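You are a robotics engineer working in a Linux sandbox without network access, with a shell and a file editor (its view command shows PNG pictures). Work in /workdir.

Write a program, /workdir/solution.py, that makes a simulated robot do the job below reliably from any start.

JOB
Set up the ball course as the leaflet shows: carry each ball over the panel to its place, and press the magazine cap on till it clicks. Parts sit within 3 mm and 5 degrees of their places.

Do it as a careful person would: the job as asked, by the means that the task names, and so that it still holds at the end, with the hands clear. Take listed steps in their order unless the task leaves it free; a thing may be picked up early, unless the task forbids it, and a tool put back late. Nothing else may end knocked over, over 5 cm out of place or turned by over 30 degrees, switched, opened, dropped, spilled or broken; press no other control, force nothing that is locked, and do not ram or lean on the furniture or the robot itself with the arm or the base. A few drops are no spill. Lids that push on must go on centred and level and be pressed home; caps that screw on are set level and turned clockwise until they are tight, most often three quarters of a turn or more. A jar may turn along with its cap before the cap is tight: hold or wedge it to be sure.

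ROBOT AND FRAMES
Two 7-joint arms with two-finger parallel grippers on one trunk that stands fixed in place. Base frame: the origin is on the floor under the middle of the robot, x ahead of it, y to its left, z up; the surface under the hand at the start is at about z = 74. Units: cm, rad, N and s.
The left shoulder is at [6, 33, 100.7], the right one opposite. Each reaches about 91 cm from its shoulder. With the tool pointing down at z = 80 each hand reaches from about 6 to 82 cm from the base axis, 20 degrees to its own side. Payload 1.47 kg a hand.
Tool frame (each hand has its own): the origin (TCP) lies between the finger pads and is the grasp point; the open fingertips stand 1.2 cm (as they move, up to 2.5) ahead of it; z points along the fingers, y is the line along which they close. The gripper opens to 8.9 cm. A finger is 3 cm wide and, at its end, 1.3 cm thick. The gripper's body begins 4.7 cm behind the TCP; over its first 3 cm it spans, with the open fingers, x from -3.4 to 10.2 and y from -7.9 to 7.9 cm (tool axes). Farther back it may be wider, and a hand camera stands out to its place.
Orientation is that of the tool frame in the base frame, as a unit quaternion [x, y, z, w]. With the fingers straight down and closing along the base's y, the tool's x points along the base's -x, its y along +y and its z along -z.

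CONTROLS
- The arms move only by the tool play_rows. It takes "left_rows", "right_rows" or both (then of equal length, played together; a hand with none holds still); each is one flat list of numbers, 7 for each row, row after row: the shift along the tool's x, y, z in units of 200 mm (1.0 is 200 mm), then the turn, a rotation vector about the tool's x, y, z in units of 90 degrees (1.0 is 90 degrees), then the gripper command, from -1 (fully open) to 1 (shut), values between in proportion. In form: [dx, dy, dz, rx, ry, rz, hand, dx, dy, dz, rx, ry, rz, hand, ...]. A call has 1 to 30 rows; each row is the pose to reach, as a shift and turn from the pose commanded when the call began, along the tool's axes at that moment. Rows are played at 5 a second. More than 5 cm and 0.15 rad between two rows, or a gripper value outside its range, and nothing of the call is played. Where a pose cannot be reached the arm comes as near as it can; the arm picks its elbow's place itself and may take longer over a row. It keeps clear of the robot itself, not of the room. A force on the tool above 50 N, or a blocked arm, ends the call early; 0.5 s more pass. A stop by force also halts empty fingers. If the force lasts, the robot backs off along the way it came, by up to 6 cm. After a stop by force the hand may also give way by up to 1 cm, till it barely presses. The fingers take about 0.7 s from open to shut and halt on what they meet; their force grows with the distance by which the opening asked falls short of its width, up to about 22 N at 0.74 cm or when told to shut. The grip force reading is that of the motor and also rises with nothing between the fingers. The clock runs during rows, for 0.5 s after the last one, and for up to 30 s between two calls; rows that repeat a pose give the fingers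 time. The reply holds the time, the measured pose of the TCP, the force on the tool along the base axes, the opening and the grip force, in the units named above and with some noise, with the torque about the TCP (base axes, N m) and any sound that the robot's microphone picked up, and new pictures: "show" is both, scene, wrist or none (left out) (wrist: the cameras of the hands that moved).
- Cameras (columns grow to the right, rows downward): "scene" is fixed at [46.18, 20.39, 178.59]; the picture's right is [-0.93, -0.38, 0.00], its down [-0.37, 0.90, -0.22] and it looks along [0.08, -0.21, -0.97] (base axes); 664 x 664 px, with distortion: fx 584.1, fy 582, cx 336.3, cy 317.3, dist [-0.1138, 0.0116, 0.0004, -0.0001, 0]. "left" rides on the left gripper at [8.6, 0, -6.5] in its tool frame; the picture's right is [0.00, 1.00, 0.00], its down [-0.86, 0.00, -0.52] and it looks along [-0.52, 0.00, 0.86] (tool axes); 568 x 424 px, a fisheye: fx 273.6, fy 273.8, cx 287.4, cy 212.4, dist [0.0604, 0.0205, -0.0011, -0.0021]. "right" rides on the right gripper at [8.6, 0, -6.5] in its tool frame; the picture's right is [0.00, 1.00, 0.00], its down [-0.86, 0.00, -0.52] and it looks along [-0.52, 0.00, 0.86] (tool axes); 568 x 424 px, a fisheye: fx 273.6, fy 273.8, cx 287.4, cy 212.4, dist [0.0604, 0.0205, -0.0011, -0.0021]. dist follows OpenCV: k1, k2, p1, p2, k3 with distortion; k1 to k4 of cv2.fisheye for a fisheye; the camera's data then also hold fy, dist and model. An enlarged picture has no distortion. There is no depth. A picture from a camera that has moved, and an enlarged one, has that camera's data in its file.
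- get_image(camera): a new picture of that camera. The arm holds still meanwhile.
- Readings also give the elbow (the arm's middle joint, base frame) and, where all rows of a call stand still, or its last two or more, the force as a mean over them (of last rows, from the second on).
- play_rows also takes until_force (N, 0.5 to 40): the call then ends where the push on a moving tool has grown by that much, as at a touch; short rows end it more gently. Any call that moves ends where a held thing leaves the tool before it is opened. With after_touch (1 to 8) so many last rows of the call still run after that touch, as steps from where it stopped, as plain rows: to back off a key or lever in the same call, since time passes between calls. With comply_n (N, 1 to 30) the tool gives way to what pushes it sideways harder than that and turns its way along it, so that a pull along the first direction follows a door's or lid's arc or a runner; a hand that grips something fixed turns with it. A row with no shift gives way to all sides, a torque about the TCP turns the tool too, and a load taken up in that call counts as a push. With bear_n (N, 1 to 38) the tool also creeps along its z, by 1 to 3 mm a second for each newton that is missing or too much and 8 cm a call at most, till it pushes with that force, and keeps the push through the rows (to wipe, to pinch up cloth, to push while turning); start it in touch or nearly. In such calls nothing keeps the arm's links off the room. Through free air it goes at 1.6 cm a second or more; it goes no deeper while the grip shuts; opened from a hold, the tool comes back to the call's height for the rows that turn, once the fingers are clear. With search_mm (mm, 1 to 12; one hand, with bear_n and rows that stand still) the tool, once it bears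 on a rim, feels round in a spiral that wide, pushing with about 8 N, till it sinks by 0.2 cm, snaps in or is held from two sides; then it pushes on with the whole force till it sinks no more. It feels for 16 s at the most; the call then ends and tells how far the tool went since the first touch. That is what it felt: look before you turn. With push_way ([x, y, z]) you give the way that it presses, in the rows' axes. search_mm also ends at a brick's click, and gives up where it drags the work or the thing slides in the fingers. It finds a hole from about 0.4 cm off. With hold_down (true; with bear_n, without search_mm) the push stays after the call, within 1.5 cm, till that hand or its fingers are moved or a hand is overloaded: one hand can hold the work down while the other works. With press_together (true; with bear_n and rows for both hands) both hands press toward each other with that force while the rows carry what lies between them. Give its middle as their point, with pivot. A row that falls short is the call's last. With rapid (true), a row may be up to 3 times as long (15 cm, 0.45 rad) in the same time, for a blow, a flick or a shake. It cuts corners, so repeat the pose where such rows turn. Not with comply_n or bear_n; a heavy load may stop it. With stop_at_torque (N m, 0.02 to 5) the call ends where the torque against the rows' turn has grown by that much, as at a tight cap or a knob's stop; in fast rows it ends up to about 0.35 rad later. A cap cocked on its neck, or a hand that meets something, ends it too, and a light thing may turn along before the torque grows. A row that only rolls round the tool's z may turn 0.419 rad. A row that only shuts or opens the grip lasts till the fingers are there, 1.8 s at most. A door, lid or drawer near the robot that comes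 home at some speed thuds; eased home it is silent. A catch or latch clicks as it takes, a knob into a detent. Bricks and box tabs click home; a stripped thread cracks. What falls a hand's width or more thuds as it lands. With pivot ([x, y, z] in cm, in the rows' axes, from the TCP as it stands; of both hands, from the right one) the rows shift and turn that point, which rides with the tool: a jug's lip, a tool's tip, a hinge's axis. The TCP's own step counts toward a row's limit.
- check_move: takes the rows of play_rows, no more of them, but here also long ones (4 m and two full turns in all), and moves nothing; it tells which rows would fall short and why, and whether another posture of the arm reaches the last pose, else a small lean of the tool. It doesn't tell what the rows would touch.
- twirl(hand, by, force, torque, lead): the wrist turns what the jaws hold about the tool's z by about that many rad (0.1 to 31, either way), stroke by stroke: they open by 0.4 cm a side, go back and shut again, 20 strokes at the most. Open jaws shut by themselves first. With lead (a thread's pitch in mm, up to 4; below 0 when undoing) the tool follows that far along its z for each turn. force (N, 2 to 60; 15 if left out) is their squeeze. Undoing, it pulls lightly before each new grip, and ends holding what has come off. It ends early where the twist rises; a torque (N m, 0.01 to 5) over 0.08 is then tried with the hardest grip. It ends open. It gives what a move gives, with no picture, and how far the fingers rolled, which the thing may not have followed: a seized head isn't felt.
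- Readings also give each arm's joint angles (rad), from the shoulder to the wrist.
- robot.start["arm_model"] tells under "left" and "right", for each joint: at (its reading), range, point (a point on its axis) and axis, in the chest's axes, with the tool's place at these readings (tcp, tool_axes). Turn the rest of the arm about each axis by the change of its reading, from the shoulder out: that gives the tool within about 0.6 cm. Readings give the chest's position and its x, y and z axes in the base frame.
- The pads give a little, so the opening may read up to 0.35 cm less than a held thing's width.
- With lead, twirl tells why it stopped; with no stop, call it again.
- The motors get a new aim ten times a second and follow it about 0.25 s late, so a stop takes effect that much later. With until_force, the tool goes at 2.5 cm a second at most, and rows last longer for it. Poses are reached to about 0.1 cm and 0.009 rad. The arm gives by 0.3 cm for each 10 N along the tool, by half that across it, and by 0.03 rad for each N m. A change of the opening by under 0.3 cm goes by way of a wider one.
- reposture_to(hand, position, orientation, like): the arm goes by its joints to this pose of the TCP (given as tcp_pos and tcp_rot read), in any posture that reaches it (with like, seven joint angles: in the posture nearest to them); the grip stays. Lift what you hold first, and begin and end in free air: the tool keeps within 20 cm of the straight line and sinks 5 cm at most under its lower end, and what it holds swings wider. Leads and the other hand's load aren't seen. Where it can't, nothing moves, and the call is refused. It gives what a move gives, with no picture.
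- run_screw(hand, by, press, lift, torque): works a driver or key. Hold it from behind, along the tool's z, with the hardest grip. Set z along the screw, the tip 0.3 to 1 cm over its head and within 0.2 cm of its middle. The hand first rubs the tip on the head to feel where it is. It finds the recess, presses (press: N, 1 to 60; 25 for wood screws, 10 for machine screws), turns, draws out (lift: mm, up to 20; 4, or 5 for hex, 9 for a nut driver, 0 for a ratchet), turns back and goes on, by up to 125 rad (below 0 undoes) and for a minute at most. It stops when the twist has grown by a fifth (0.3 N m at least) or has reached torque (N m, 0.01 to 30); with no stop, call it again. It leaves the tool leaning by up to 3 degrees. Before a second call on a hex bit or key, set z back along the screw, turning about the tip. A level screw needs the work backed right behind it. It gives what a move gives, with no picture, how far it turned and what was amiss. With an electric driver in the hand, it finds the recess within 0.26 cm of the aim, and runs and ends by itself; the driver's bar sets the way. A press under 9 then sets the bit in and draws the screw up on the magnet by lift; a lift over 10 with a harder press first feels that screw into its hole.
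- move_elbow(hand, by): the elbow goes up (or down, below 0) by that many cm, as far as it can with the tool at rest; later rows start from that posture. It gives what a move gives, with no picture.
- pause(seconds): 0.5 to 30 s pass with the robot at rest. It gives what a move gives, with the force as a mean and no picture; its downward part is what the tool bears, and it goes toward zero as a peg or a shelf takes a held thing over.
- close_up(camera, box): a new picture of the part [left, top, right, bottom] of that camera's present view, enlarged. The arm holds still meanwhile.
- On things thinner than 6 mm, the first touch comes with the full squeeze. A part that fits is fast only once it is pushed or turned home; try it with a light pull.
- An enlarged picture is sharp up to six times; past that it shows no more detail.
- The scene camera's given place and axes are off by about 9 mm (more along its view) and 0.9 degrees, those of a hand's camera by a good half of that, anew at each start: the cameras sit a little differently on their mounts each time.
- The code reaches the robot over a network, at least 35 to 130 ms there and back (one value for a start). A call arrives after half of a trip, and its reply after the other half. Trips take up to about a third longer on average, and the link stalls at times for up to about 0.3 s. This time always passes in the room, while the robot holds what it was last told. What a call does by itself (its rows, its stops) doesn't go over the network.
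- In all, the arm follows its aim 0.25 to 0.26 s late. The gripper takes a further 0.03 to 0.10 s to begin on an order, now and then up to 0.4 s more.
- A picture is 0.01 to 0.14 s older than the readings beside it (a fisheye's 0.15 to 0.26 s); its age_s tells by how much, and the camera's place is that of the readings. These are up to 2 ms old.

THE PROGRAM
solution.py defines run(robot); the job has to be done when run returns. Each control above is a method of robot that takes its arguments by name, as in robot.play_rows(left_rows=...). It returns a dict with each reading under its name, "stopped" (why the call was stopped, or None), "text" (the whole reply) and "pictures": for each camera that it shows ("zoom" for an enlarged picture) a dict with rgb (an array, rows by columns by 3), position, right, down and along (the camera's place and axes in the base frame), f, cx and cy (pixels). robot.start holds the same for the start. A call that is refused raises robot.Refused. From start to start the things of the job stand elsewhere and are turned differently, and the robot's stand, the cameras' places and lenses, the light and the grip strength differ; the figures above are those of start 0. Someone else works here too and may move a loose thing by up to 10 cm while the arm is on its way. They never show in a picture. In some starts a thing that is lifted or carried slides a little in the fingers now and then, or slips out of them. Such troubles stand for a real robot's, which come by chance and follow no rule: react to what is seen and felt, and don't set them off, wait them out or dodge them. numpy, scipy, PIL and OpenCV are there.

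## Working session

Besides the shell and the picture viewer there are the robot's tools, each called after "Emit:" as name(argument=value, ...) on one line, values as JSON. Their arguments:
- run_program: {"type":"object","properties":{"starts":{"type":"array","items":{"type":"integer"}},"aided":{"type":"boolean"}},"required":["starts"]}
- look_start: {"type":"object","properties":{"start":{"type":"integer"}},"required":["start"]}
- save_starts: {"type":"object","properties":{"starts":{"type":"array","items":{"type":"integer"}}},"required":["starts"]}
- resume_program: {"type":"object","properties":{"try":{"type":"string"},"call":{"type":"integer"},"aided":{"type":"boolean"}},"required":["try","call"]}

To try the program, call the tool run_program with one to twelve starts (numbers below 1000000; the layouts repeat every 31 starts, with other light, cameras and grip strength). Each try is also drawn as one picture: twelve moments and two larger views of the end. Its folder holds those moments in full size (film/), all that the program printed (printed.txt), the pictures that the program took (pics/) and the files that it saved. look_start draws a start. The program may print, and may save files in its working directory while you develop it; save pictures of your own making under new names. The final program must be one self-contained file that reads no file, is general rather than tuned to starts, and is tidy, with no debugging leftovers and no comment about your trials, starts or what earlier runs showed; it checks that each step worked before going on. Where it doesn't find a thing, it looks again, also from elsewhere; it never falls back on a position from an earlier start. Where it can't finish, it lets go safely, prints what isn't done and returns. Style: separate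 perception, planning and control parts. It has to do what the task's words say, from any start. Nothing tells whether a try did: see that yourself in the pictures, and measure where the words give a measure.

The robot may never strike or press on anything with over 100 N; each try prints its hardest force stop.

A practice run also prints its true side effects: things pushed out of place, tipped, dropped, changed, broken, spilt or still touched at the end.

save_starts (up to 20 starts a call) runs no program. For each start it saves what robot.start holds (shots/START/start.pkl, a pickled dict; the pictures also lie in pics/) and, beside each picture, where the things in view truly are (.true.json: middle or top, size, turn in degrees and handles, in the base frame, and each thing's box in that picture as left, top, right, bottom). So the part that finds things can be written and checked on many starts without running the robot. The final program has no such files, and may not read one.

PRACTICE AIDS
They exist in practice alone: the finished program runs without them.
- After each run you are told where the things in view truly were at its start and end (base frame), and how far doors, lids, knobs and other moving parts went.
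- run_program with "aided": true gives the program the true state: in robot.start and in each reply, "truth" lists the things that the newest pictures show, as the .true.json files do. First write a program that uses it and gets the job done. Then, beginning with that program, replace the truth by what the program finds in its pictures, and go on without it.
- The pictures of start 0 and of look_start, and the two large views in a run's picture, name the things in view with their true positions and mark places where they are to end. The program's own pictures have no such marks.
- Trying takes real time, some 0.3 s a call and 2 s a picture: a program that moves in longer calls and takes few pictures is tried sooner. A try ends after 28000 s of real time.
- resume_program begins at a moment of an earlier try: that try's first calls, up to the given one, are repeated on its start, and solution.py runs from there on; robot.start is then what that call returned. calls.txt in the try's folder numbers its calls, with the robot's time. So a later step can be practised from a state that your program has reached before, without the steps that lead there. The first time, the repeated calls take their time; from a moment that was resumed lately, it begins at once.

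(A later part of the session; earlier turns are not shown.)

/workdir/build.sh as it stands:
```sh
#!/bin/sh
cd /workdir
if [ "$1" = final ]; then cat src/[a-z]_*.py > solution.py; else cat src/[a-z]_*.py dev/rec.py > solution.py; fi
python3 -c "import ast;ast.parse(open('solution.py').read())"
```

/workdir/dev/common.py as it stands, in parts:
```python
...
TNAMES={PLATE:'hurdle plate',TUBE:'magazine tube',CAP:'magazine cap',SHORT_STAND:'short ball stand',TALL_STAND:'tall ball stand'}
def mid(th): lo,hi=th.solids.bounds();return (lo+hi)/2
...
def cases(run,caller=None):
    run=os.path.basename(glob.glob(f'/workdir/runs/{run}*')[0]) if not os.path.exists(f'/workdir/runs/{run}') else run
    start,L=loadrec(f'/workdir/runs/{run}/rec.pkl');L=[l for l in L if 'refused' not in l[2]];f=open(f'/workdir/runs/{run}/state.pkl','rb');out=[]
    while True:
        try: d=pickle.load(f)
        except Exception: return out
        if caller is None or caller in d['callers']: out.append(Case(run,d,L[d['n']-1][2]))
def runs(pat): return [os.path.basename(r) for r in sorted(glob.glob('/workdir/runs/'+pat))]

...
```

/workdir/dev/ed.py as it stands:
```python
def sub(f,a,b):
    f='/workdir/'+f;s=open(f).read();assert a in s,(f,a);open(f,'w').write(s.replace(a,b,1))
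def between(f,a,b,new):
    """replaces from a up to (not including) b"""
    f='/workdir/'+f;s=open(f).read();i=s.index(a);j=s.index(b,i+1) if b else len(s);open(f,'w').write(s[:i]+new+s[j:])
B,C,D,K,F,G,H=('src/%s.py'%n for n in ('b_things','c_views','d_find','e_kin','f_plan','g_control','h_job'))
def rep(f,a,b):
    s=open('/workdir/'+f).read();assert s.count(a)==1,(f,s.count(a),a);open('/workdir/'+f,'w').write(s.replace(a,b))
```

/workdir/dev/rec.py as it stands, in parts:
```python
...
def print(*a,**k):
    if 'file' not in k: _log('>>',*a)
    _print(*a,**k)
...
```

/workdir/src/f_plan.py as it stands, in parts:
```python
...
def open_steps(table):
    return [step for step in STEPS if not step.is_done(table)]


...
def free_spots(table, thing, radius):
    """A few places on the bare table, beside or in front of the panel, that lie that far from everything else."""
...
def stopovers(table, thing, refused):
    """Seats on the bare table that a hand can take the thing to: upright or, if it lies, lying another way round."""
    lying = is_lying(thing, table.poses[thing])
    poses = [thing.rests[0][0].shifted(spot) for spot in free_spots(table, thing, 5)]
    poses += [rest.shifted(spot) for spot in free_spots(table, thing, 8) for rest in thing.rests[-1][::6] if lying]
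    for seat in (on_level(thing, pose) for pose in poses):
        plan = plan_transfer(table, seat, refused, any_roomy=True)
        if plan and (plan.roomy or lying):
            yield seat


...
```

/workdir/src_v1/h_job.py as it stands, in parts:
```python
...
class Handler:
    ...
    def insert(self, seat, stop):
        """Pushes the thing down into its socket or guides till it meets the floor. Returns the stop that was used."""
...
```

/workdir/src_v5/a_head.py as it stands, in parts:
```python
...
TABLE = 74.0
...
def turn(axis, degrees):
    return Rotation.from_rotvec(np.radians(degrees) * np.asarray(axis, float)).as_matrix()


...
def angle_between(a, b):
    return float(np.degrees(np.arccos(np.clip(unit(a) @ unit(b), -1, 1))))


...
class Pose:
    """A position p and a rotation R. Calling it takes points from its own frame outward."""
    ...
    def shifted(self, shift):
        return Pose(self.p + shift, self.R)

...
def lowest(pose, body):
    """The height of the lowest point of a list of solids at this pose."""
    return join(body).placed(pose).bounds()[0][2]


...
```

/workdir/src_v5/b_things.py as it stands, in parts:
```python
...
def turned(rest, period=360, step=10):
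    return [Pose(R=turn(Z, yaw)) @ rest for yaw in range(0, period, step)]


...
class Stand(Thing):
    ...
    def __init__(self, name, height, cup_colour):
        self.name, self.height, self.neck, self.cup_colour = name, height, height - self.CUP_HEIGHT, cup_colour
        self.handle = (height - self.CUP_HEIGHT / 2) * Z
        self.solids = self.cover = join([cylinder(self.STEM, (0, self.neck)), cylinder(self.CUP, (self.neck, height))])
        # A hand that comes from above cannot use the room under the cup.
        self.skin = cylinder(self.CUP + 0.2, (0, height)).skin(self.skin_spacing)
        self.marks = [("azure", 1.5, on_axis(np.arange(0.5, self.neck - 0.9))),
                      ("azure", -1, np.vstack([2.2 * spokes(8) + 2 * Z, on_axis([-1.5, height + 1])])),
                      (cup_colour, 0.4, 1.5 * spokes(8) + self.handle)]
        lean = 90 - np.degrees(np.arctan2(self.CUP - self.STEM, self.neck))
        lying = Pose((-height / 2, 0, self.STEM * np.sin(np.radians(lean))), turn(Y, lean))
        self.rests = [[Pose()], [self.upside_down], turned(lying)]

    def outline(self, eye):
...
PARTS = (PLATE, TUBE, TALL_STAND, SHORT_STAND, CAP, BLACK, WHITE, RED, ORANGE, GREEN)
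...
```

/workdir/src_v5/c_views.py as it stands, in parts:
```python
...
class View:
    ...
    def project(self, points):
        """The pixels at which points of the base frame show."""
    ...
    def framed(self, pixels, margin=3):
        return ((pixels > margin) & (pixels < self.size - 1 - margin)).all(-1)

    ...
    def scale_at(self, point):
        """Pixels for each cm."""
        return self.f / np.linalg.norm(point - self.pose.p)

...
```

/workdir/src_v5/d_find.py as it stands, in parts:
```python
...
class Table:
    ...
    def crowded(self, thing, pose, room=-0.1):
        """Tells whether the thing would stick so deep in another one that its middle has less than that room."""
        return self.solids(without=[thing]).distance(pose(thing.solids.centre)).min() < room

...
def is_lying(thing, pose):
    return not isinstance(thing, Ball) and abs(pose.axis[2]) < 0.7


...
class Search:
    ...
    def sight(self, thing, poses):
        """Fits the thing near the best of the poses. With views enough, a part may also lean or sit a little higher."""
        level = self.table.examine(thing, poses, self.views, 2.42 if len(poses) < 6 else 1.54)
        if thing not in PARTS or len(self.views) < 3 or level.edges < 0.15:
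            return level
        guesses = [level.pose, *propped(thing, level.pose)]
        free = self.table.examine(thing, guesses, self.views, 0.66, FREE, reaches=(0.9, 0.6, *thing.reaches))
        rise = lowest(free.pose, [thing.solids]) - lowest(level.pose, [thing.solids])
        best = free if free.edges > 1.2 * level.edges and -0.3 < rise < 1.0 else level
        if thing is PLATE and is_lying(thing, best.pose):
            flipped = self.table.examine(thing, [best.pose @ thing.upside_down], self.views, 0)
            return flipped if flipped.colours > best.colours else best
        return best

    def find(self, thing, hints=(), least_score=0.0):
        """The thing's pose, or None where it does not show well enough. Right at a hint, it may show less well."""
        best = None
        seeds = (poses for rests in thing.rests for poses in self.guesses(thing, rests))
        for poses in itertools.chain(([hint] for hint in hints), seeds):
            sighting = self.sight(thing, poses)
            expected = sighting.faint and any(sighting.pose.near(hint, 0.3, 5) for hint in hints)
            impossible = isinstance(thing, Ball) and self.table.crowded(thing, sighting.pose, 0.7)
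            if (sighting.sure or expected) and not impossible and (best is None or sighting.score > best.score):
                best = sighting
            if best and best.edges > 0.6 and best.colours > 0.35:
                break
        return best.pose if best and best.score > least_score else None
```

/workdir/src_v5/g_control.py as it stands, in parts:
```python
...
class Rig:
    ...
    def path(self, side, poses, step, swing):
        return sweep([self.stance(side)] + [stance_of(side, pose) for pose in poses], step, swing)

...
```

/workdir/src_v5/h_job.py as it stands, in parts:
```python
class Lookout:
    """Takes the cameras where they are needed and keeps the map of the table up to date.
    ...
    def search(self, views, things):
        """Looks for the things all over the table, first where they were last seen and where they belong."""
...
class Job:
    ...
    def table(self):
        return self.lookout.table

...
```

```bash
cd /workdir && grep -E ">>|PLAN|TRUE slide|ex short" runs/053_start377/dev.log | awk '$1>170' | cut -c1-170 | head -50; cat > /tmp/a.py <<'EOF'
exec(open('/workdir/dev/common.py').read())
C=[c for c in cases('053_start377') if 'take_stock' in c.callers][:9]
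print([t for t in C[-1].truth if 'short' in t['name']])
ims=[]
for c in C:
    v=c.view;u=v.project(np.array([38.8,10.8,76.8]));h=int(8*v.scale_at(np.array([38.8,10.8,76.8])))
    if v.framed(u): ims.append(cv2.resize(cv2.getRectSubPix(v.rgb,(2*h,2*h),tuple(map(float,u))),(380,380),interpolation=cv2.INTER_CUBIC))
while len(ims)<8: ims.append(0*ims[0])
cv2.imwrite('v/a.png',np.vstack([np.hstack(ims[:4]),np.hstack(ims[4:8])])[...,::-1])
EOF
python3 -c "import sys;sys.path.insert(0,'.');exec(open('/tmp/a.py').read())"
```

```text
176 293 PLAN short stand right 0.1 gap 2.00 [38. 11. 82. 50.  0.  0.] [ 51. -16.  85. -10.   0.  -0.]
183 300    ex short stand 1v 0.87 0.11 [ 0.  -0.4 -0. ] [-0. -0. -0.] at [37.89 11.29 74.8 ] TERR [-0.1 -0.1  0. ] t0
185 304    ex short stand 1vz 0.83 0.79 [-0.3 -1.   0. ] [-9.  2.  0.] at [37.86 11.19 74.8 ] TERR [-0.4 -0.8  0. ] t0
189 311    TRUE slide short stand [ 3.4  8.8 43.5] tilt 49 at [38.8, 10.8, 76.8] open 0.02
189 311 >> Setback: the short stand slipped out of the fingers.
208 335    ex short stand 9v 0.15 0.08 [-10.7  25.6   0. ] [ 0.  0. -0.] at [ 50.41 -13.43  77.4 ] TERR [ 116.1 -242.3   40. ] t49
208 335    ex short stand 9v 0.15 0.07 [ 5.4 -8.7 -0.4] [-106.  -56.   -1.] at [ 50.95 -14.3   77.37] TERR [ 119.6 -247.4   39.4] t49
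208 335    ex short stand 9v 0.10 0.14 [ 24.3 -22.2   0. ] [ 0. -0.  0.] at [39.92  8.78 74.  ] TERR [ 11.2 -20.2   6. ] t49
208 335    ex short stand 9v 0.31 0.46 [-0.9 -8.8 30. ] [-0. -0. -0.] at [ 46.4  -12.37  77.  ] TERR [  76.  -231.7   36. ] t49
208 335    ex short stand 9v 0.73 0.29 [ 1.   0.5 10.3] [ -4. -15.   1.] at [ 46.5  -12.32  78.03] TERR [  76.5 -231.1   46.3] t49
208 335    ex short stand 9v 0.13 0.46 [ 6.4  4.9 -0. ] [-0.  0. -0.] at [ 38.14 -73.51  74.  ] TERR [  -6.6 -843.1    6. ] t49
208 335    ex short stand 9v 0.10 0.52 [  6.9 -21.8  -0. ] [ 0.  0. -0.] at [ 38.19 -72.68  74.  ] TERR [  -6.1 -834.8    6. ] t49
208 335    ex short stand 9v 0.10 0.32 [  0.3 -30.3   0. ] [ 0.  0. -0.] at [ 34.02 -73.53  74.  ] TERR [ -47.8 -843.3    6. ] t49
208 335    ex short stand 9v 0.10 0.55 [-4.2 18.3 -0. ] [ 0.  0. -0.] at [38.07 10.83 80.8 ] TERR [-7.3  0.3  6. ] t49
208 335    ex short stand 9v 0.09 0.26 [27.   1.6  0. ] [ 0. -0. -0.] at [41.69 11.66 81.6 ] TERR [28.9  8.6 14. ] t49
208 335    ex short stand 9v 0.24 0.41 [ 10.7 -14.8   0. ] [-0. -0.  0.] at [ 38.56 -71.97  80.8 ] TERR [  -2.4 -827.7    6. ] t49
208 335    ex short stand 9v 0.26 0.39 [0.4 7.7 2. ] [-107.    4.    1.] at [ 38.6 -71.2  81. ] TERR [  -2.2 -823.6    8.2] t49
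208 335    ex short stand 9v 0.08 0.38 [11.   8.5 -0. ] [ 0. -0. -0.] at [ 73.59 -55.65  80.8 ] TERR [ 347.9 -664.5    6. ] t49
208 335    ex short stand 9v 0.01 0.28 [-23.5 -26.8   0. ] [ 0.  0. -0.] at [ 21.14 -39.68  80.8 ] TERR [-176.6 -504.8    6. ] t49
208 335    ex short stand 9v 0.17 0.68 [-4.6 -2.5  8. ] [ -0.  -0. 356.] at [34.43 12.44 75.57] TERR [-12.5   5.2  -4.6] t49
208 335    ex short stand 9v 0.61 0.93 [ 20.3  -8.4 -11.3] [-183. -469.   25.] at [36.46 11.6  74.44] TERR [ 0.7  0.5 -0.9] t49
208 335    ex short stand 9v 0.06 0.47 [-1.6 -1.8  0. ] [ 0.  0. 16.] at [37.23 11.32 74.77] TERR [-48.8   4.7 -12.6] t49
208 335    ex short stand 9v 0.19 -0.01 [14.4  7.6  0. ] [  -0.   -0. -168.] at [ 47.34 -15.09  74.77] TERR [  96.5 -227.7  -12.6] t49
208 335    ex short stand 9v 0.43 -0.01 [  6.5 -16.7  21.4] [-434.  143.   68.] at [ 47.99 -16.75  76.91] TERR [ 100.8 -243.6   -6.6] t49
208 335    ex short stand 9v 0.20 0.43 [ -3.4 -20.2  -0. ] [  -0.    0. -356.] at [ 38.31 -76.71  74.77] TERR [  -4.7 -842.   -12.6] t49
208 335    ex short stand 9v 0.20 0.46 [-0.6 -4.5  5.7] [-188.    5.  -18.] at [ 38.25 -77.16  75.34] TERR [  -4.6 -845.6  -13.2] t49
208 335    ex short stand 9v 0.03 0.39 [ 23.3 -36.5   0. ] [   0.    0. -697.] at [ 30.52 -33.7   74.77] TERR [-113.9 -456.4  -12.6] t49
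208 335 >> Setback: the short stand was not found.
227 386    ex short stand 9v 0.16 0.10 [10.8 23.6  0. ] [ 0.  0. -0.] at [ 52.56 -13.64  77.4 ] TERR [ 137.6 -244.4   40. ] t49
227 386    ex short stand 9v 0.19 0.09 [-3.1 -7.   2. ] [-95.  26.  -0.] at [ 52.25 -14.33  77.61] TERR [ 135.4 -248.1   41.9] t49
227 386    ex short stand 9v 0.11 0.23 [ 25.5 -13.   -0. ] [0. 0. 0.] at [40.54  9.7  74.  ] TERR [ 17.4 -11.    6. ] t49
227 386    ex short stand 9v 0.13 0.52 [ 2.5 13.4  0. ] [0. 0. 0.] at [ 39.24 -73.16  74.  ] TERR [   4.4 -839.6    6. ] t49
227 386    ex short stand 9v 0.16 0.47 [  4.5 -28.    0. ] [ 0. -0.  0.] at [ 40.44 -73.3   74.  ] TERR [  16.4 -841.     6. ] t49
227 386    ex short stand 9v 0.24 0.52 [  1.9  -5.  -16.6] [ 377. -156.    3.] at [ 40.63 -73.8   72.34] TERR [  13.2 -858.5  -13.4] t49
227 386    ex short stand 9v 0.00 0.30 [ 24.2 -24.2   0. ] [0. 0. 0.] at [29.91 43.58 74.  ] TERR [-88.9 327.8   6. ] t49
227 386    ex short stand 9v 0.00 0.30 [ 24.2 -24.2   0. ] [0. 0. 0.] at [29.91 43.58 74.  ] TERR [-88.9 327.8   6. ] t49
227 386    ex short stand 9v 0.13 0.23 [17.3 19.9 -0. ] [ 0. -0. -0.] at [40.72 10.99 81.6 ] TERR [19.2  1.9 14. ] t49
227 386    ex short stand 9v 0.26 0.43 [-15.3 -15.    0. ] [0. 0. 0.] at [ 39.46 -72.    80.8 ] TERR [   6.6 -828.     6. ] t49
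227 386    ex short stand 9v 0.26 0.43 [1.4 2.1 0.9] [-23.  23.   0.] at [ 39.6  -71.79  80.89] TERR [   7.2 -826.7    6.9] t49
227 386    ex short stand 9v 0.25 0.44 [ 5.  14.9  0. ] [-0.  0. -0.] at [ 39.49 -72.01  80.8 ] TERR [   6.9 -828.1    6. ] t49
227 386    ex short stand 9v 0.26 0.43 [1.1 2.2 0.8] [-25.  25.   0.] at [ 39.6  -71.79  80.88] TERR [   7.2 -826.7    6.9] t49
227 386    ex short stand 9v 0.00 0.38 [24.2  4.4  0. ] [0. 0. 0.] at [27.41 47.94 80.8 ] TERR [-113.9  371.4    6. ] t49
227 386    ex short stand 9v 0.07 0.37 [17.3  9.2 -0. ] [ 0. -0. -0.] at [ 78.22 -55.57  80.8 ] TERR [ 394.2 -663.7    6. ] t49
227 386    ex short stand 9v 0.17 0.46 [-0.5  7.8  8. ] [ -0.  -0. 174.] at [34.49 12.99 75.57] TERR [-12.   10.5  -4.6] t49
227 386    ex short stand 9v 0.53 0.69 [ 18.6 -13.9 -11. ] [-186. -457.   41.] at [36.35 11.59 74.47] TERR [-0.   0.6 -0.8] t49
227 386    ex short stand 9v 0.12 0.68 [-32.8   4.5  -0. ] [   -0.    -0. -2784.] at [33.91 11.29 74.77] TERR [-15.8   5.2 -12.6] t49
227 386    ex short stand 9v 0.15 0.43 [ 11.6 -20.1   0. ] [  0.   0. 510.] at [ 39.97 -76.61  74.77] TERR [  17.9 -841.6  -12.6] t49
227 386    ex short stand 9v 0.18 0.44 [-1.8  0.4 -4.2] [ 72. -40.  85.] at [ 39.79 -76.57  74.35] TERR [  13.  -841.5  -14.2] t49
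227 386    ex short stand 9v 0.14 0.47 [  2.1 -12.1  -0. ] [  -0.   -0. -871.] at [ 39.9  -76.37  74.77] TERR [  -0.4 -840.6  -12.6] t49
227 386    ex short stand 9v 0.14 0.28 [-7.5 23.8  0. ] [   0.   -0. -693.] at [ 44.75 -14.01  74.77] TERR [  80.6 -222.7  -12.6] t49
[{'name': 'short ball stand', 'centre': [38.8, 10.8, 76.8], 'size': [4.2, 4.2, 6.8], 'yaw': -160.0, 'tilt': 49, 'foot_top_z': [72.4, 81.1]}]
```

View /workdir/v/a.png

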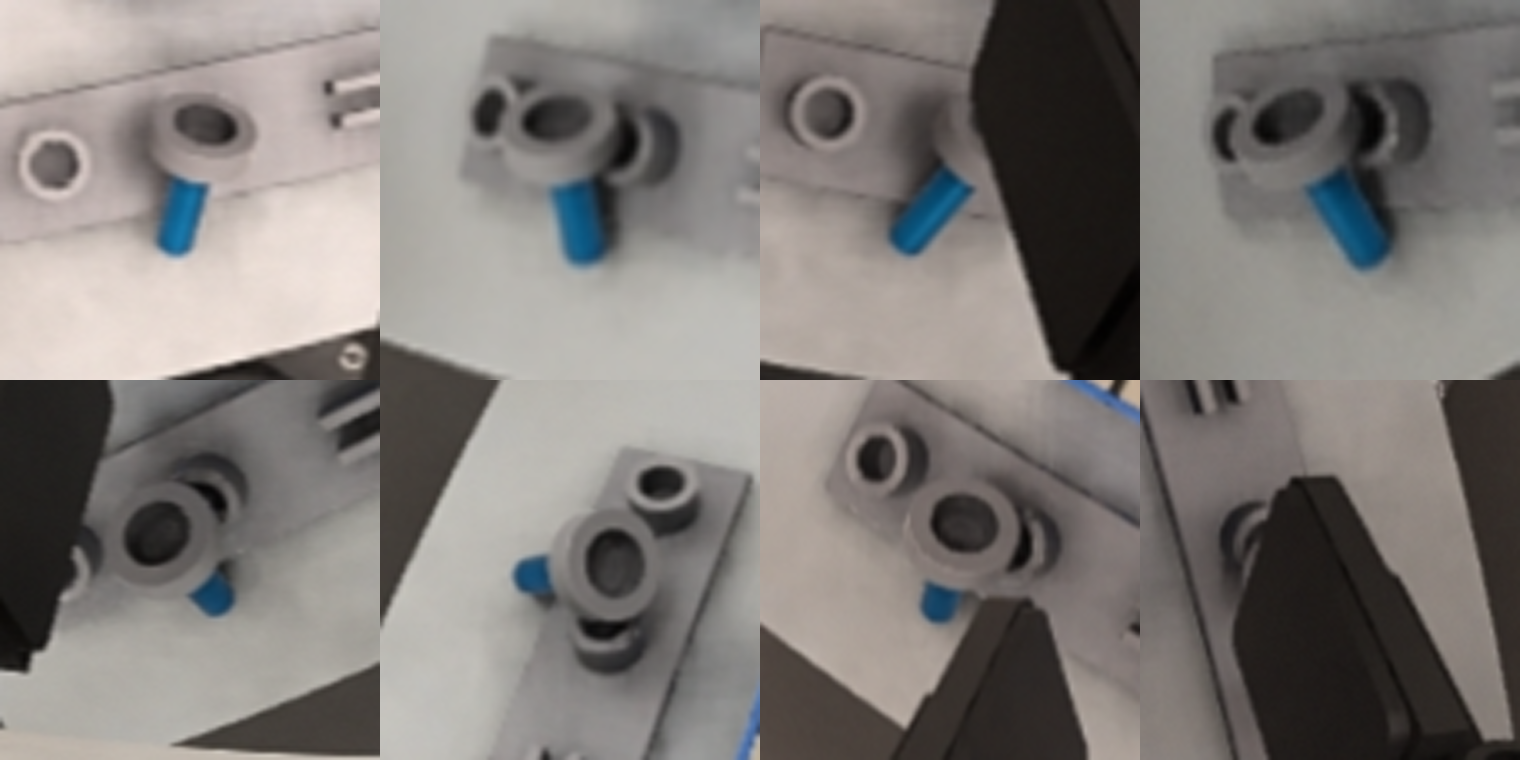

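```bash
cd /workdir && cp -r src src_v6 && cat > /tmp/e.py <<'EOF'
exec(open('/workdir/dev/ed.py').read())
rep(D,'''        rise = lowest(free.pose, [thing.solids]) - lowest(level.pose, [thing.solids])
        best = free if free.edges > 1.2 * level.edges and -0.3 < rise < 1.0 else level
''','''        supported = TABLE - 0.3 < lowest(free.pose, [thing.solids]) < lowest(level.pose, [thing.solids]) + 1.0
        best = free if supported and free.edges > 1.2 * level.edges else level
''')
rep(D,'''            impossible = isinstance(thing, Ball) and self.table.crowded(thing, sighting.pose, 0.7)
''','''            impossible = self.table.crowded(thing, sighting.pose, 0.7 if isinstance(thing, Ball) else -0.4)
''')
rep(B,'''        lean = 90 - np.degrees(np.arctan2(self.CUP - self.STEM, self.neck))
        lying = Pose((-height / 2, 0, self.STEM * np.sin(np.radians(lean))), turn(Y, lean))
        self.rests = [[Pose()], [self.upside_down], turned(lying)]
''','''        lying, leaning = (Pose(np.sin(np.radians(lean)) * np.array([-height / 2, 0, self.STEM]), turn(Y, lean))
                          for lean in (90 - np.degrees(np.arctan2(self.CUP - self.STEM, self.neck)), 50))
        self.rests = [[Pose()], [self.upside_down], turned(lying), turned(leaning)]
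''')
rep(F,'''    poses += [rest.shifted(spot) for spot in free_spots(table, thing, 8) for rest in thing.rests[-1][::6] if lying]
''','''    if lying:
        flat = next(rests for rests in thing.rests if is_lying(thing, rests[0]))
        poses += [rest.shifted(spot) for spot in free_spots(table, thing, 8) for rest in flat[::6]]
''')
EOF
python3 /tmp/e.py; grep -n "rests" src/*.py | grep -v "^src/b_"; cat > dev/lost.py <<'EOF'
exec(open('/workdir/dev/common.py').read())
from multiprocessing import Pool
def one(run):
    out=[]
    try:
        if 'slipped' not in open(f'/workdir/runs/{run}/dev.log').read() and 'no longer' not in open(f'/workdir/runs/{run}/dev.log').read(): return out
        C=[c for c in cases(run,'take_stock') if 'tour' in c.callers]
    except Exception as e: return out
    for k in range(0,len(C)-8,9):
        g=C[k:k+9];c=g[-1];tb=c.table
        if c.d['camera']!='scene': break
        steps=open_steps(tb)
        if not steps: continue
        lost=[t for t in PARTS if t not in tb.poses]
        if not lost: continue
        V=[x.view for x in g];truth=[t for x in g for t in x.truth];t0=time.time()
        L=Lookout(None);L.table=tb;L.search(V,[t for t in PARTS if t in [s.thing for s in steps]])
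        for th in lost:
            T=[t for t in truth if t['name']==TNAMES.get(th,'practice ball')]
            if th in tb.poses and T:
                p=tb.poses[th];t=min(T,key=lambda t:np.linalg.norm(t['centre']-p(mid(th))))
                e=np.linalg.norm(t['centre']-p(mid(th)));de=angle_between(p.axis,Z)-t['tilt']
                out.append((run,c.n,th.name,'ok' if e<.3 and abs(de)<6 else 'OFF',round(e,2),t['tilt'],round(de),round(time.time()-t0)))
            else: out.append((run,c.n,th.name,'NOTFOUND' if T else 'gone',T and (T[-1]['centre'],T[-1]['tilt']),th in tb.poses,round(time.time()-t0)))
    return out
with Pool(2) as p: O=sum(p.map(one,[r for pat in sys.argv[1:] for r in runs(pat)],1),[])
print(len(O),sum(o[3]=='ok' for o in O))
for o in O:
    if o[3]!='ok' or '377' in o[0]: print(o)
EOF
time python3 dev/lost.py '05[0-3]_*' '04[0-6]_*' '03[45]_*'
```

```text
src/d_find.py:196:        """For each place in the patch, how well the thing's marks agree with the colours if it rests there."""
src/d_find.py:205:    def guesses(self, thing, rests):
src/d_find.py:206:        """For a few places where the colours speak for the thing, the poses among these rests that suit them best."""
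src/d_find.py:207:        scores = np.array([self.colour_score(thing, rest) * ~self.on_panel for rest in rests])
src/d_find.py:209:            scores += [self.colour_score(thing, rest.shifted(Panel.TOP * Z)) * self.on_panel for rest in rests]
src/d_find.py:214:            nearby, floor = scores[(..., *window)].reshape(len(rests), -1), self.floor[window].reshape(-1, 3)
src/d_find.py:215:            poses = [rests[k].shifted(floor[nearby[k].argmax()]) for k in np.argsort(-nearby.max(1))[:thing.trials]]
src/d_find.py:239:        seeds = (poses for rests in thing.rests for poses in self.guesses(thing, rests))
src/f_plan.py:314:    poses = [thing.rests[0][0].shifted(spot) for spot in free_spots(table, thing, 5)]
src/f_plan.py:316:        flat = next(rests for rests in thing.rests if is_lying(thing, rests[0]))
Still running in the background as job /tmp/bash_jobs.1000/a64ecb1910fd (pid 9227).
```

```bash
J=/tmp/bash_jobs.1000/a64ecb1910fd; cat $J/rc 2>/dev/null; tail -n +9 $J/stdout; cat $J/stderr | tail; ps aux | grep lost.py | head -4
```

```text
0
src/f_plan.py:314:    poses = [thing.rests[0][0].shifted(spot) for spot in free_spots(table, thing, 5)]
src/f_plan.py:316:        flat = next(rests for rests in thing.rests if is_lying(thing, rests[0]))
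22 21
('053_start377', 208, 'short stand', 'ok', np.float64(0.12), 49, 1, 53)
('053_start377', 227, 'short stand', 'ok', np.float64(0.11), 49, 0, 52)
('053_start377', 246, 'short stand', 'ok', np.float64(0.08), 49, 0, 55)
('053_start377', 265, 'short stand', 'ok', np.float64(0.14), 49, 1, 61)
('053_start377', 284, 'short stand', 'ok', np.float64(0.07), 49, -1, 55)
('053_start377', 303, 'short stand', 'ok', np.float64(0.17), 49, 1, 60)
('053_start377', 322, 'short stand', 'ok', np.float64(0.14), 49, -1, 54)
('053_start377', 341, 'short stand', 'ok', np.float64(0.19), 49, 1, 52)
('053_start382', 178, 'cap', 'OFF', np.float64(0.26), 180, -180, 13)

real	9m44.077s
user	13m26.930s
sys	0m6.006s
agent     9271  0.0  0.0   4320  2644 ?        S    01:27   0:00 grep lost.py
```

```bash
cd /workdir && cat > /tmp/e.py <<'EOF'
exec(open('/workdir/dev/ed.py').read())
rep(D,'''            impossible = self.table.crowded(thing, sighting.pose, 0.7 if isinstance(thing, Ball) else -0.4)
''','''            impossible = thing in PARTS and self.table.crowded(thing, sighting.pose, room)
''')
rep(D,'''        best = None
        seeds =''','''        best, room = None, 0.7 if isinstance(thing, Ball) else -0.4
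        seeds =''')
EOF
python3 /tmp/e.py && sed -n 222,252p src/d_find.py && ./build.sh
```

```text
    def sight(self, thing, poses):
        """Fits the thing near the best of the poses. With views enough, a part may also lean or sit a little higher."""
        level = self.table.examine(thing, poses, self.views, 2.42 if len(poses) < 6 else 1.54)
        if thing not in PARTS or len(self.views) < 3 or level.edges < 0.15:
            return level
        guesses = [level.pose, *propped(thing, level.pose)]
        free = self.table.examine(thing, guesses, self.views, 0.66, FREE, reaches=(0.9, 0.6, *thing.reaches))
        supported = TABLE - 0.3 < lowest(free.pose, [thing.solids]) < lowest(level.pose, [thing.solids]) + 1.0
        best = free if supported and free.edges > 1.2 * level.edges else level
        if thing is PLATE and is_lying(thing, best.pose):
            flipped = self.table.examine(thing, [best.pose @ thing.upside_down], self.views, 0)
            return flipped if flipped.colours > best.colours else best
        return best

    def find(self, thing, hints=(), least_score=0.0):
        """The thing's pose, or None where it does not show well enough. Right at a hint, it may show less well."""
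        best, room = None, 0.7 if isinstance(thing, Ball) else -0.4
        seeds = (poses for rests in thing.rests for poses in self.guesses(thing, rests))
        for poses in itertools.chain(([hint] for hint in hints), seeds):
            sighting = self.sight(thing, poses)
            expected = sighting.faint and any(sighting.pose.near(hint, 0.3, 5) for hint in hints)
            impossible = thing in PARTS and self.table.crowded(thing, sighting.pose, room)
            if (sighting.sure or expected) and not impossible and (best is None or sighting.score > best.score):
                best = sighting
            if best and best.edges > 0.6 and best.colours > 0.35:
                break
        return best.pose if best and best.score > least_score else None
```

Emit:
run_program(starts=[377,383,384,385,386,387,388,389,390,391,392,393], aided=true)

```text
start 377: the program ran to its end; ended at 466 s after 302 calls; force stops 0; side effects: none; picture: runs/054_start377/film.png
truly, at the start (base frame, cm): magazine tube middle [49.0, 21.8, 80.1], turned 41.0 degrees; tall ball stand middle [46.4, -12.3, 79.4], turned 55.0 degrees; short ball stand middle [37.9, 11.3, 78.2], turned -180.0 degrees; hurdle plate middle [40.8, -0.9, 79.0], turned -90.0 degrees; practice ball middle [35.6, -19.3, 75.9], turned 80.0 degrees; practice ball middle [67.4, -22.8, 75.9], turned -79.0 degrees; practice ball middle [48.2, -28.7, 76.4], turned -16.0 degrees; practice ball middle [43.2, -44.3, 75.9], turned -117.0 degrees; practice ball middle [62.5, -43.7, 75.9], turned 59.0 degrees; magazine cap middle [75.3, 22.9, 74.9], turned 2.0 degrees; ball rack middle [50.6, -31.3, 74.5], turned -101.0 degrees; parts rack middle [40.8, 6.1, 75.3], turned -90.0 degrees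; leaflet middle [83.4, -14.6, 87.3], turned -96.0 degrees
truly, at the end (base frame, cm): magazine tube middle [55.5, 6.5, 83.7], turned 32.0 degrees; tall ball stand middle [59.5, -16.0, 82.8], turned 85.0 degrees; short ball stand middle [51.5, -16.0, 80.8], turned 120.0 degrees; hurdle plate middle [55.6, -4.9, 81.2], turned 180.0 degrees; practice ball middle [55.5, 6.4, 79.5], turned 120.0 degrees; practice ball middle [55.5, 6.6, 83.3], turned 3.0 degrees; practice ball middle [55.5, 6.4, 87.1], turned 36.0 degrees; practice ball middle [59.5, -16.0, 89.6], turned -67.0 degrees; practice ball middle [51.5, -16.0, 85.6], turned 98.0 degrees; magazine cap middle [55.5, 6.5, 89.9], turned -18.0 degrees; ball rack middle [50.6, -31.3, 74.5], turned -101.0 degrees
The ball course is set up.
real 1011 cpu 158

start 383: the program ran to its end; ended at 780 s after 439 calls; force stops 0; side effects: none; picture: runs/054_start383/film.png
truly, at the start (base frame, cm): magazine tube middle [70.8, 35.3, 80.1], turned -38.0 degrees; tall ball stand middle [56.0, 1.9, 79.4], turned -118.0 degrees; short ball stand middle [57.8, 30.3, 77.4], turned -93.0 degrees; hurdle plate middle [49.5, 22.3, 79.0], turned -89.0 degrees; practice ball middle [45.2, -25.4, 75.9], turned -117.0 degrees; practice ball middle [65.0, -34.8, 75.9], turned 55.0 degrees; practice ball middle [45.4, -15.8, 75.9], turned 82.0 degrees; practice ball middle [75.0, -18.5, 75.9], turned -96.0 degrees; practice ball middle [44.8, 2.8, 75.9], turned 26.0 degrees; magazine cap middle [69.5, 44.1, 74.9], turned 50.0 degrees; parts rack middle [49.3, 29.3, 75.3], turned -89.0 degrees; ball rack middle [61.5, -18.5, 74.5], turned -90.0 degrees
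truly, at the end (base frame, cm): magazine tube middle [65.5, 21.6, 83.7], turned -47.0 degrees; tall ball stand middle [69.5, -1.0, 82.8], turned -126.0 degrees; short ball stand middle [61.5, -1.0, 80.8], turned -124.0 degrees; hurdle plate middle [65.5, 10.0, 81.2], turned 0.0 degrees; practice ball middle [65.6, 21.7, 79.5], turned -56.0 degrees; practice ball middle [65.5, 21.4, 83.3], turned -175.0 degrees; practice ball middle [69.5, -1.0, 89.6], turned -66.0 degrees; practice ball middle [61.5, -1.0, 85.6], turned 6.0 degrees; magazine cap middle [65.5, 21.6, 89.9], turned 40.0 degrees; parts rack middle [49.3, 29.2, 75.3], turned -88.0 degrees
Setback: the hurdle plate slipped out of the fingers.
Setback: the fingers did not close on the hurdle plate.
Setback: the fingers did not close on the hurdle plate.
Setback: the tall stand slipped out of the fingers.
The ball course is set up.
real 1250 cpu 234

start 384: the program ran to its end; ended at 480 s after 294 calls; force stops 0; side effects: none; picture: runs/054_start384/film.png
truly, at the start (base frame, cm): magazine tube middle [60.6, 40.4, 80.1], turned 102.0 degrees; tall ball stand middle [69.4, 11.6, 79.4], turned 93.0 degrees; short ball stand middle [54.7, 32.7, 77.4], turned -112.0 degrees; hurdle plate middle [44.3, 10.2, 79.0], turned -88.0 degrees; practice ball middle [65.0, -29.9, 76.4], turned -72.0 degrees; practice ball middle [40.2, -26.7, 75.9], turned -58.0 degrees; practice ball middle [40.6, -4.0, 75.9], turned 92.0 degrees; practice ball middle [50.3, -2.6, 75.9], turned 127.0 degrees; practice ball middle [48.6, -19.3, 75.9], turned 133.0 degrees; magazine cap middle [81.7, 21.4, 74.9], turned -155.0 degrees; parts rack middle [44.1, 17.2, 75.3], turned -88.0 degrees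; ball rack middle [54.9, -31.6, 74.5], turned -91.0 degrees
truly, at the end (base frame, cm): magazine tube middle [60.5, 11.6, 83.7], turned 72.0 degrees; tall ball stand middle [64.5, -11.0, 82.8], turned 53.0 degrees; short ball stand middle [56.5, -11.0, 80.8], turned -152.0 degrees; hurdle plate middle [60.5, 0.0, 81.2], turned -180.0 degrees; practice ball middle [60.6, 11.5, 79.5], turned -34.0 degrees; practice ball middle [60.4, 11.7, 83.3], turned -22.0 degrees; practice ball middle [64.5, -11.0, 89.6], turned 148.0 degrees; practice ball middle [56.5, -11.0, 85.6], turned 143.0 degrees; magazine cap middle [60.5, 11.6, 89.9], turned -176.0 degrees
The ball course is set up.
real 905 cpu 121

start 385: the program ran to its end; ended at 470 s after 305 calls; force stops 0; side effects: none; picture: runs/054_start385/film.png
truly, at the start (base frame, cm): magazine tube middle [76.4, 7.8, 80.1], turned 104.0 degrees; tall ball stand middle [55.8, -23.1, 79.4], turned 100.0 degrees; short ball stand middle [58.5, 15.7, 77.4], turned -35.0 degrees; hurdle plate middle [50.1, -0.7, 79.0], turned -84.0 degrees; practice ball middle [77.8, -32.2, 75.9], turned 60.0 degrees; practice ball middle [45.6, -35.7, 75.9], turned 12.0 degrees; practice ball middle [45.9, -27.7, 75.9], turned -110.0 degrees; practice ball middle [63.7, -49.8, 75.9], turned -108.0 degrees; practice ball middle [46.2, -12.0, 75.9], turned -76.0 degrees; magazine cap middle [76.2, 19.7, 74.9], turned 128.0 degrees; ball rack middle [61.5, -38.5, 74.5], turned -90.0 degrees
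truly, at the end (base frame, cm): magazine tube middle [65.5, 1.5, 83.7], turned 94.0 degrees; tall ball stand middle [69.5, -21.0, 82.8], turned 100.0 degrees; short ball stand middle [61.5, -21.0, 80.8], turned -75.0 degrees; hurdle plate middle [65.5, -10.0, 81.2], turned -180.0 degrees; practice ball middle [65.5, 1.7, 79.5], turned 91.0 degrees; practice ball middle [65.6, 1.4, 83.3], turned 34.0 degrees; practice ball middle [69.5, -21.0, 89.6], turned -28.0 degrees; practice ball middle [61.5, -21.0, 85.6], turned -86.0 degrees; magazine cap middle [65.5, 1.5, 89.9], turned 117.0 degrees
The ball course is set up.
real 974 cpu 134

start 386: the program ran to its end; ended at 550 s after 346 calls; force stops 0; side effects: none; picture: runs/054_start386/film.png
truly, at the start (base frame, cm): magazine tube middle [71.7, 15.5, 80.1], turned -25.0 degrees; tall ball stand middle [51.3, -2.3, 79.4], turned 178.0 degrees; short ball stand middle [53.7, 29.2, 77.4], turned -149.0 degrees; hurdle plate middle [40.9, 9.2, 79.0], turned -93.0 degrees; practice ball middle [47.1, -9.8, 75.9], turned -130.0 degrees; practice ball middle [70.7, 4.4, 75.9], turned 59.0 degrees; practice ball middle [61.5, -37.6, 75.9], turned -29.0 degrees; practice ball middle [40.9, -20.2, 75.9], turned -108.0 degrees; practice ball middle [44.6, -3.1, 75.9], turned -159.0 degrees; magazine cap middle [62.5, 36.5, 74.9], turned -142.0 degrees; ball rack middle [56.5, -23.5, 74.5], turned -90.0 degrees; parts rack middle [41.2, 16.2, 75.3], turned -93.0 degrees
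truly, at the end (base frame, cm): magazine tube middle [60.5, 16.5, 83.7], turned -27.0 degrees; tall ball stand middle [64.5, -6.0, 82.8], turned -140.0 degrees; short ball stand middle [56.5, -6.0, 80.8], turned 166.0 degrees; hurdle plate middle [60.6, 5.0, 81.2], turned 0.0 degrees; practice ball middle [60.6, 16.4, 79.5], turned -64.0 degrees; practice ball middle [60.4, 16.6, 83.3], turned 94.0 degrees; practice ball middle [64.5, -6.0, 89.6], turned -108.0 degrees; practice ball middle [56.5, -6.0, 85.6], turned -169.0 degrees; magazine cap middle [60.5, 16.5, 89.9], turned -166.0 degrees
Setback: the hurdle plate slipped out of the fingers.
The ball course is set up.
real 1034 cpu 154

start 387: the program ran to its end; ended at 472 s after 290 calls; force stops 0; side effects: none; picture: runs/054_start387/film.png
truly, at the start (base frame, cm): magazine tube middle [79.5, 5.1, 80.1], turned 67.0 degrees; tall ball stand middle [50.3, 43.4, 79.4], turned -131.0 degrees; short ball stand middle [43.7, 20.9, 75.5], turned 53.0 degrees; hurdle plate middle [52.5, 4.8, 79.0], turned -81.0 degrees; practice ball middle [46.0, -26.4, 75.9], turned 153.0 degrees; practice ball middle [55.5, -12.1, 75.9], turned -22.0 degrees; practice ball middle [78.0, -11.2, 75.9], turned 150.0 degrees; practice ball middle [46.9, -16.6, 75.9], turned -73.0 degrees; practice ball middle [47.6, -5.8, 75.9], turned -168.0 degrees; magazine cap middle [60.8, 31.5, 74.9], turned 40.0 degrees; parts rack middle [51.4, 11.7, 75.3], turned -81.0 degrees; ball rack middle [61.5, -23.5, 74.5], turned -90.0 degrees
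truly, at the end (base frame, cm): magazine tube middle [65.6, 16.5, 83.7], turned 67.0 degrees; tall ball stand middle [69.5, -5.9, 82.8], turned -171.0 degrees; short ball stand middle [61.5, -6.0, 80.8], turned -101.0 degrees; hurdle plate middle [65.6, 5.0, 81.2], turned 0.0 degrees; practice ball middle [65.6, 16.7, 79.5], turned -164.0 degrees; practice ball middle [65.5, 16.4, 83.3], turned -63.0 degrees; practice ball middle [69.5, -5.9, 89.6], turned -63.0 degrees; practice ball middle [61.5, -6.0, 85.6], turned -148.0 degrees; magazine cap middle [65.6, 16.5, 89.9], turned 30.0 degrees
The ball course is set up.
real 891 cpu 120

start 388: the program ran to its end; ended at 619 s after 364 calls; force stops 0; side effects: none; picture: runs/054_start388/film.png
truly, at the start (base frame, cm): magazine tube middle [41.6, 34.1, 80.1], turned -174.0 degrees; tall ball stand middle [53.0, 30.7, 79.4], turned 55.0 degrees; short ball stand middle [69.7, 9.8, 77.4], turned 79.0 degrees; hurdle plate middle [37.6, 4.9, 79.0], turned -101.0 degrees; practice ball middle [44.3, -16.4, 75.9], turned 54.0 degrees; practice ball middle [46.1, -31.1, 76.4], turned -89.0 degrees; practice ball middle [70.8, -4.4, 75.9], turned 171.0 degrees; practice ball middle [37.0, -6.2, 75.9], turned 92.0 degrees; practice ball middle [69.3, -11.8, 75.9], turned -171.0 degrees; magazine cap middle [49.5, 22.3, 74.9], turned 20.0 degrees; parts rack middle [39.0, 11.7, 75.3], turned -101.0 degrees; ball rack middle [55.2, -31.0, 74.5], turned -94.0 degrees
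truly, at the end (base frame, cm): magazine tube middle [55.5, 11.5, 83.7], turned 167.0 degrees; tall ball stand middle [59.5, -11.0, 82.8], turned 15.0 degrees; short ball stand middle [51.5, -11.0, 80.8], turned 4.0 degrees; hurdle plate middle [55.6, 0.1, 81.2], turned -180.0 degrees; practice ball middle [55.5, 11.7, 79.5], turned 84.0 degrees; practice ball middle [55.6, 11.4, 83.3], turned -51.0 degrees; practice ball middle [59.5, -11.0, 89.6], turned 63.0 degrees; practice ball middle [51.5, -11.0, 85.6], turned -171.0 degrees; magazine cap middle [55.5, 11.5, 89.9], turned 89.0 degrees
Setback: no hand can take the short stand to its place.
The ball course is set up.
real 1160 cpu 223

start 389: the program ran to its end; ended at 449 s after 292 calls; force stops 0; side effects: none; picture: runs/054_start389/film.png
truly, at the start (base frame, cm): magazine tube middle [60.5, 38.9, 80.1], turned -169.0 degrees; tall ball stand middle [38.2, 33.6, 79.4], turned -175.0 degrees; short ball stand middle [56.5, 24.1, 77.4], turned -146.0 degrees; hurdle plate middle [26.3, 18.5, 79.0], turned -100.0 degrees; practice ball middle [42.5, -4.6, 75.9], turned -117.0 degrees; practice ball middle [32.6, 1.5, 75.9], turned -95.0 degrees; practice ball middle [56.0, 3.7, 75.9], turned 96.0 degrees; practice ball middle [38.9, -24.6, 75.9], turned -141.0 degrees; practice ball middle [29.4, -27.6, 75.9], turned -98.0 degrees; magazine cap middle [49.3, 46.2, 74.9], turned -49.0 degrees; ball rack middle [41.5, -13.5, 74.5], turned -90.0 degrees; parts rack middle [27.5, 25.4, 75.3], turned -100.0 degrees; ring binder middle [67.5, -42.0, 89.9], turned -90.0 degrees; leaflet middle [74.9, 10.2, 87.3], turned -88.0 degrees
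truly, at the end (base frame, cm): magazine tube middle [45.5, 26.5, 83.7], turned 170.0 degrees; tall ball stand middle [49.5, 4.0, 82.8], turned 155.0 degrees; short ball stand middle [41.5, 4.0, 80.8], turned -176.0 degrees; hurdle plate middle [45.6, 15.0, 81.2], turned 180.0 degrees; practice ball middle [45.6, 26.7, 79.5], turned -45.0 degrees; practice ball middle [45.4, 26.4, 83.3], turned -75.0 degrees; practice ball middle [49.5, 4.0, 89.6], turned -161.0 degrees; practice ball middle [41.5, 4.0, 85.6], turned -58.0 degrees; magazine cap middle [45.5, 26.5, 89.9], turned -90.0 degrees; parts rack middle [27.5, 25.4, 75.3], turned -100.0 degrees; ring binder middle [67.5, -42.0, 89.9], turned -90.0 degrees
The ball course is set up.
real 840 cpu 101

start 390: the program ran to its end; ended at 438 s after 283 calls; force stops 0; side effects: none; picture: runs/054_start390/film.png
truly, at the start (base frame, cm): magazine tube middle [72.8, -9.1, 80.1], turned 53.0 degrees; tall ball stand middle [69.7, 0.7, 79.4], turned 144.0 degrees; short ball stand middle [37.9, 10.3, 77.4], turned 165.0 degrees; hurdle plate middle [45.4, -10.7, 79.0], turned -91.0 degrees; practice ball middle [48.0, -22.7, 75.9], turned 61.0 degrees; practice ball middle [40.3, -24.0, 75.9], turned 81.0 degrees; practice ball middle [73.7, -21.9, 75.9], turned 82.0 degrees; practice ball middle [58.3, -51.7, 75.9], turned -47.0 degrees; practice ball middle [40.4, -41.0, 75.9], turned 47.0 degrees; magazine cap middle [62.6, 17.6, 74.9], turned 140.0 degrees; ball rack middle [56.5, -38.5, 74.5], turned -90.0 degrees; parts rack middle [45.6, -3.7, 75.3], turned -91.0 degrees
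truly, at the end (base frame, cm): magazine tube middle [60.5, 1.5, 83.7], turned 64.0 degrees; tall ball stand middle [64.5, -21.0, 82.8], turned 135.0 degrees; short ball stand middle [56.5, -21.0, 80.8], turned 125.0 degrees; hurdle plate middle [60.6, -10.0, 81.2], turned 180.0 degrees; practice ball middle [60.4, 1.4, 79.5], turned 92.0 degrees; practice ball middle [60.6, 1.6, 83.3], turned 107.0 degrees; practice ball middle [64.5, -21.0, 89.6], turned -17.0 degrees; practice ball middle [56.5, -21.0, 85.6], turned 87.0 degrees; magazine cap middle [60.5, 1.5, 89.9], turned 120.0 degrees
The ball course is set up.
real 880 cpu 115

start 391: the program ran to its end; ended at 459 s after 297 calls; force stops 0; side effects: none; picture: runs/054_start391/film.png
truly, at the start (base frame, cm): magazine tube middle [64.3, 31.0, 80.1], turned -156.0 degrees; tall ball stand middle [65.1, 18.3, 79.4], turned -97.0 degrees; short ball stand middle [33.8, 8.8, 77.4], turned 177.0 degrees; hurdle plate middle [42.0, 14.5, 79.0], turned -104.0 degrees; practice ball middle [42.4, -10.7, 75.9], turned 159.0 degrees; practice ball middle [34.3, -18.8, 75.9], turned 130.0 degrees; practice ball middle [59.4, -37.6, 75.9], turned -160.0 degrees; practice ball middle [45.6, -37.3, 75.9], turned -81.0 degrees; practice ball middle [66.2, 1.6, 75.9], turned -151.0 degrees; magazine cap middle [48.8, 43.1, 74.9], turned 117.0 degrees; parts rack middle [43.7, 21.3, 75.3], turned -104.0 degrees; ball rack middle [51.5, -23.5, 74.5], turned -90.0 degrees
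truly, at the end (base frame, cm): magazine tube middle [55.5, 16.5, 83.7], turned -179.0 degrees; tall ball stand middle [59.5, -6.0, 82.8], turned -127.0 degrees; short ball stand middle [51.5, -6.0, 80.8], turned 146.0 degrees; hurdle plate middle [55.6, 5.0, 81.2], turned -180.0 degrees; practice ball middle [55.6, 16.4, 79.5], turned 168.0 degrees; practice ball middle [55.4, 16.6, 83.3], turned 164.0 degrees; practice ball middle [59.5, -6.0, 89.6], turned -32.0 degrees; practice ball middle [51.5, -6.0, 85.6], turned 159.0 degrees; magazine cap middle [55.5, 16.5, 89.9], turned 83.0 degrees
The ball course is set up.
real 846 cpu 103

start 392: the program ran to its end; ended at 513 s after 295 calls; force stops 0; side effects: none; picture: runs/054_start392/film.png
truly, at the start (base frame, cm): magazine tube middle [65.8, 27.9, 80.1], turned 149.0 degrees; tall ball stand middle [33.1, 22.1, 79.4], turned -32.0 degrees; short ball stand middle [48.9, 32.6, 77.4], turned 152.0 degrees; hurdle plate middle [41.4, 8.1, 79.0], turned -89.0 degrees; practice ball middle [36.3, -32.8, 75.9], turned -60.0 degrees; practice ball middle [38.0, -8.3, 75.9], turned 128.0 degrees; practice ball middle [66.5, -22.6, 75.9], turned 88.0 degrees; practice ball middle [66.1, -15.9, 75.9], turned -46.0 degrees; practice ball middle [45.1, -16.0, 75.9], turned 147.0 degrees; magazine cap middle [69.1, 8.8, 74.9], turned 164.0 degrees; parts rack middle [41.3, 15.1, 75.3], turned -89.0 degrees; ball rack middle [51.5, -28.5, 74.5], turned -90.0 degrees
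truly, at the end (base frame, cm): magazine tube middle [55.5, 11.5, 83.7], turned 130.0 degrees; tall ball stand middle [59.5, -11.0, 82.8], turned -72.0 degrees; short ball stand middle [51.5, -11.0, 80.8], turned 112.0 degrees; hurdle plate middle [55.5, 0.0, 81.2], turned 180.0 degrees; practice ball middle [55.3, 11.6, 79.5], turned -21.0 degrees; practice ball middle [55.6, 11.4, 83.3], turned 140.0 degrees; practice ball middle [59.5, -11.0, 89.6], turned -26.0 degrees; practice ball middle [51.5, -11.0, 85.6], turned 175.0 degrees; magazine cap middle [55.5, 11.5, 89.9], turned 145.0 degrees
The ball course is set up.
real 1011 cpu 162

start 393: the program ran to its end; ended at 463 s after 296 calls; force stops 0; side effects: none; picture: runs/054_start393/film.png
truly, at the start (base frame, cm): magazine tube middle [84.1, 34.7, 80.1], turned 38.0 degrees; tall ball stand middle [69.6, 20.2, 79.4], turned -21.0 degrees; short ball stand middle [74.5, 28.0, 77.4], turned -86.0 degrees; hurdle plate middle [42.7, 9.8, 79.0], turned -85.0 degrees; practice ball middle [54.7, -35.7, 75.9], turned -129.0 degrees; practice ball middle [70.5, -12.6, 75.9], turned -124.0 degrees; practice ball middle [50.2, -5.3, 75.9], turned -57.0 degrees; practice ball middle [74.3, -27.6, 75.9], turned 132.0 degrees; practice ball middle [41.5, -15.6, 75.9], turned -144.0 degrees; magazine cap middle [58.6, 30.0, 74.9], turned 88.0 degrees; ball rack middle [56.5, -23.5, 74.5], turned -90.0 degrees; parts rack middle [42.1, 16.7, 75.3], turned -85.0 degrees
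truly, at the end (base frame, cm): magazine tube middle [60.5, 16.5, 83.7], turned 17.0 degrees; tall ball stand middle [64.5, -6.0, 82.8], turned -51.0 degrees; short ball stand middle [56.5, -6.0, 80.8], turned -156.0 degrees; hurdle plate middle [60.6, 5.0, 81.2], turned 0.0 degrees; practice ball middle [60.5, 16.6, 79.5], turned -88.0 degrees; practice ball middle [60.6, 16.3, 83.3], turned -65.0 degrees; practice ball middle [60.5, 16.6, 87.1], turned -78.0 degrees; practice ball middle [64.5, -6.0, 89.6], turned 162.0 degrees; practice ball middle [56.5, -6.0, 85.6], turned -144.0 degrees; magazine cap middle [60.5, 16.5, 89.9], turned 17.0 degrees
The ball course is set up.
real 855 cpu 105
```

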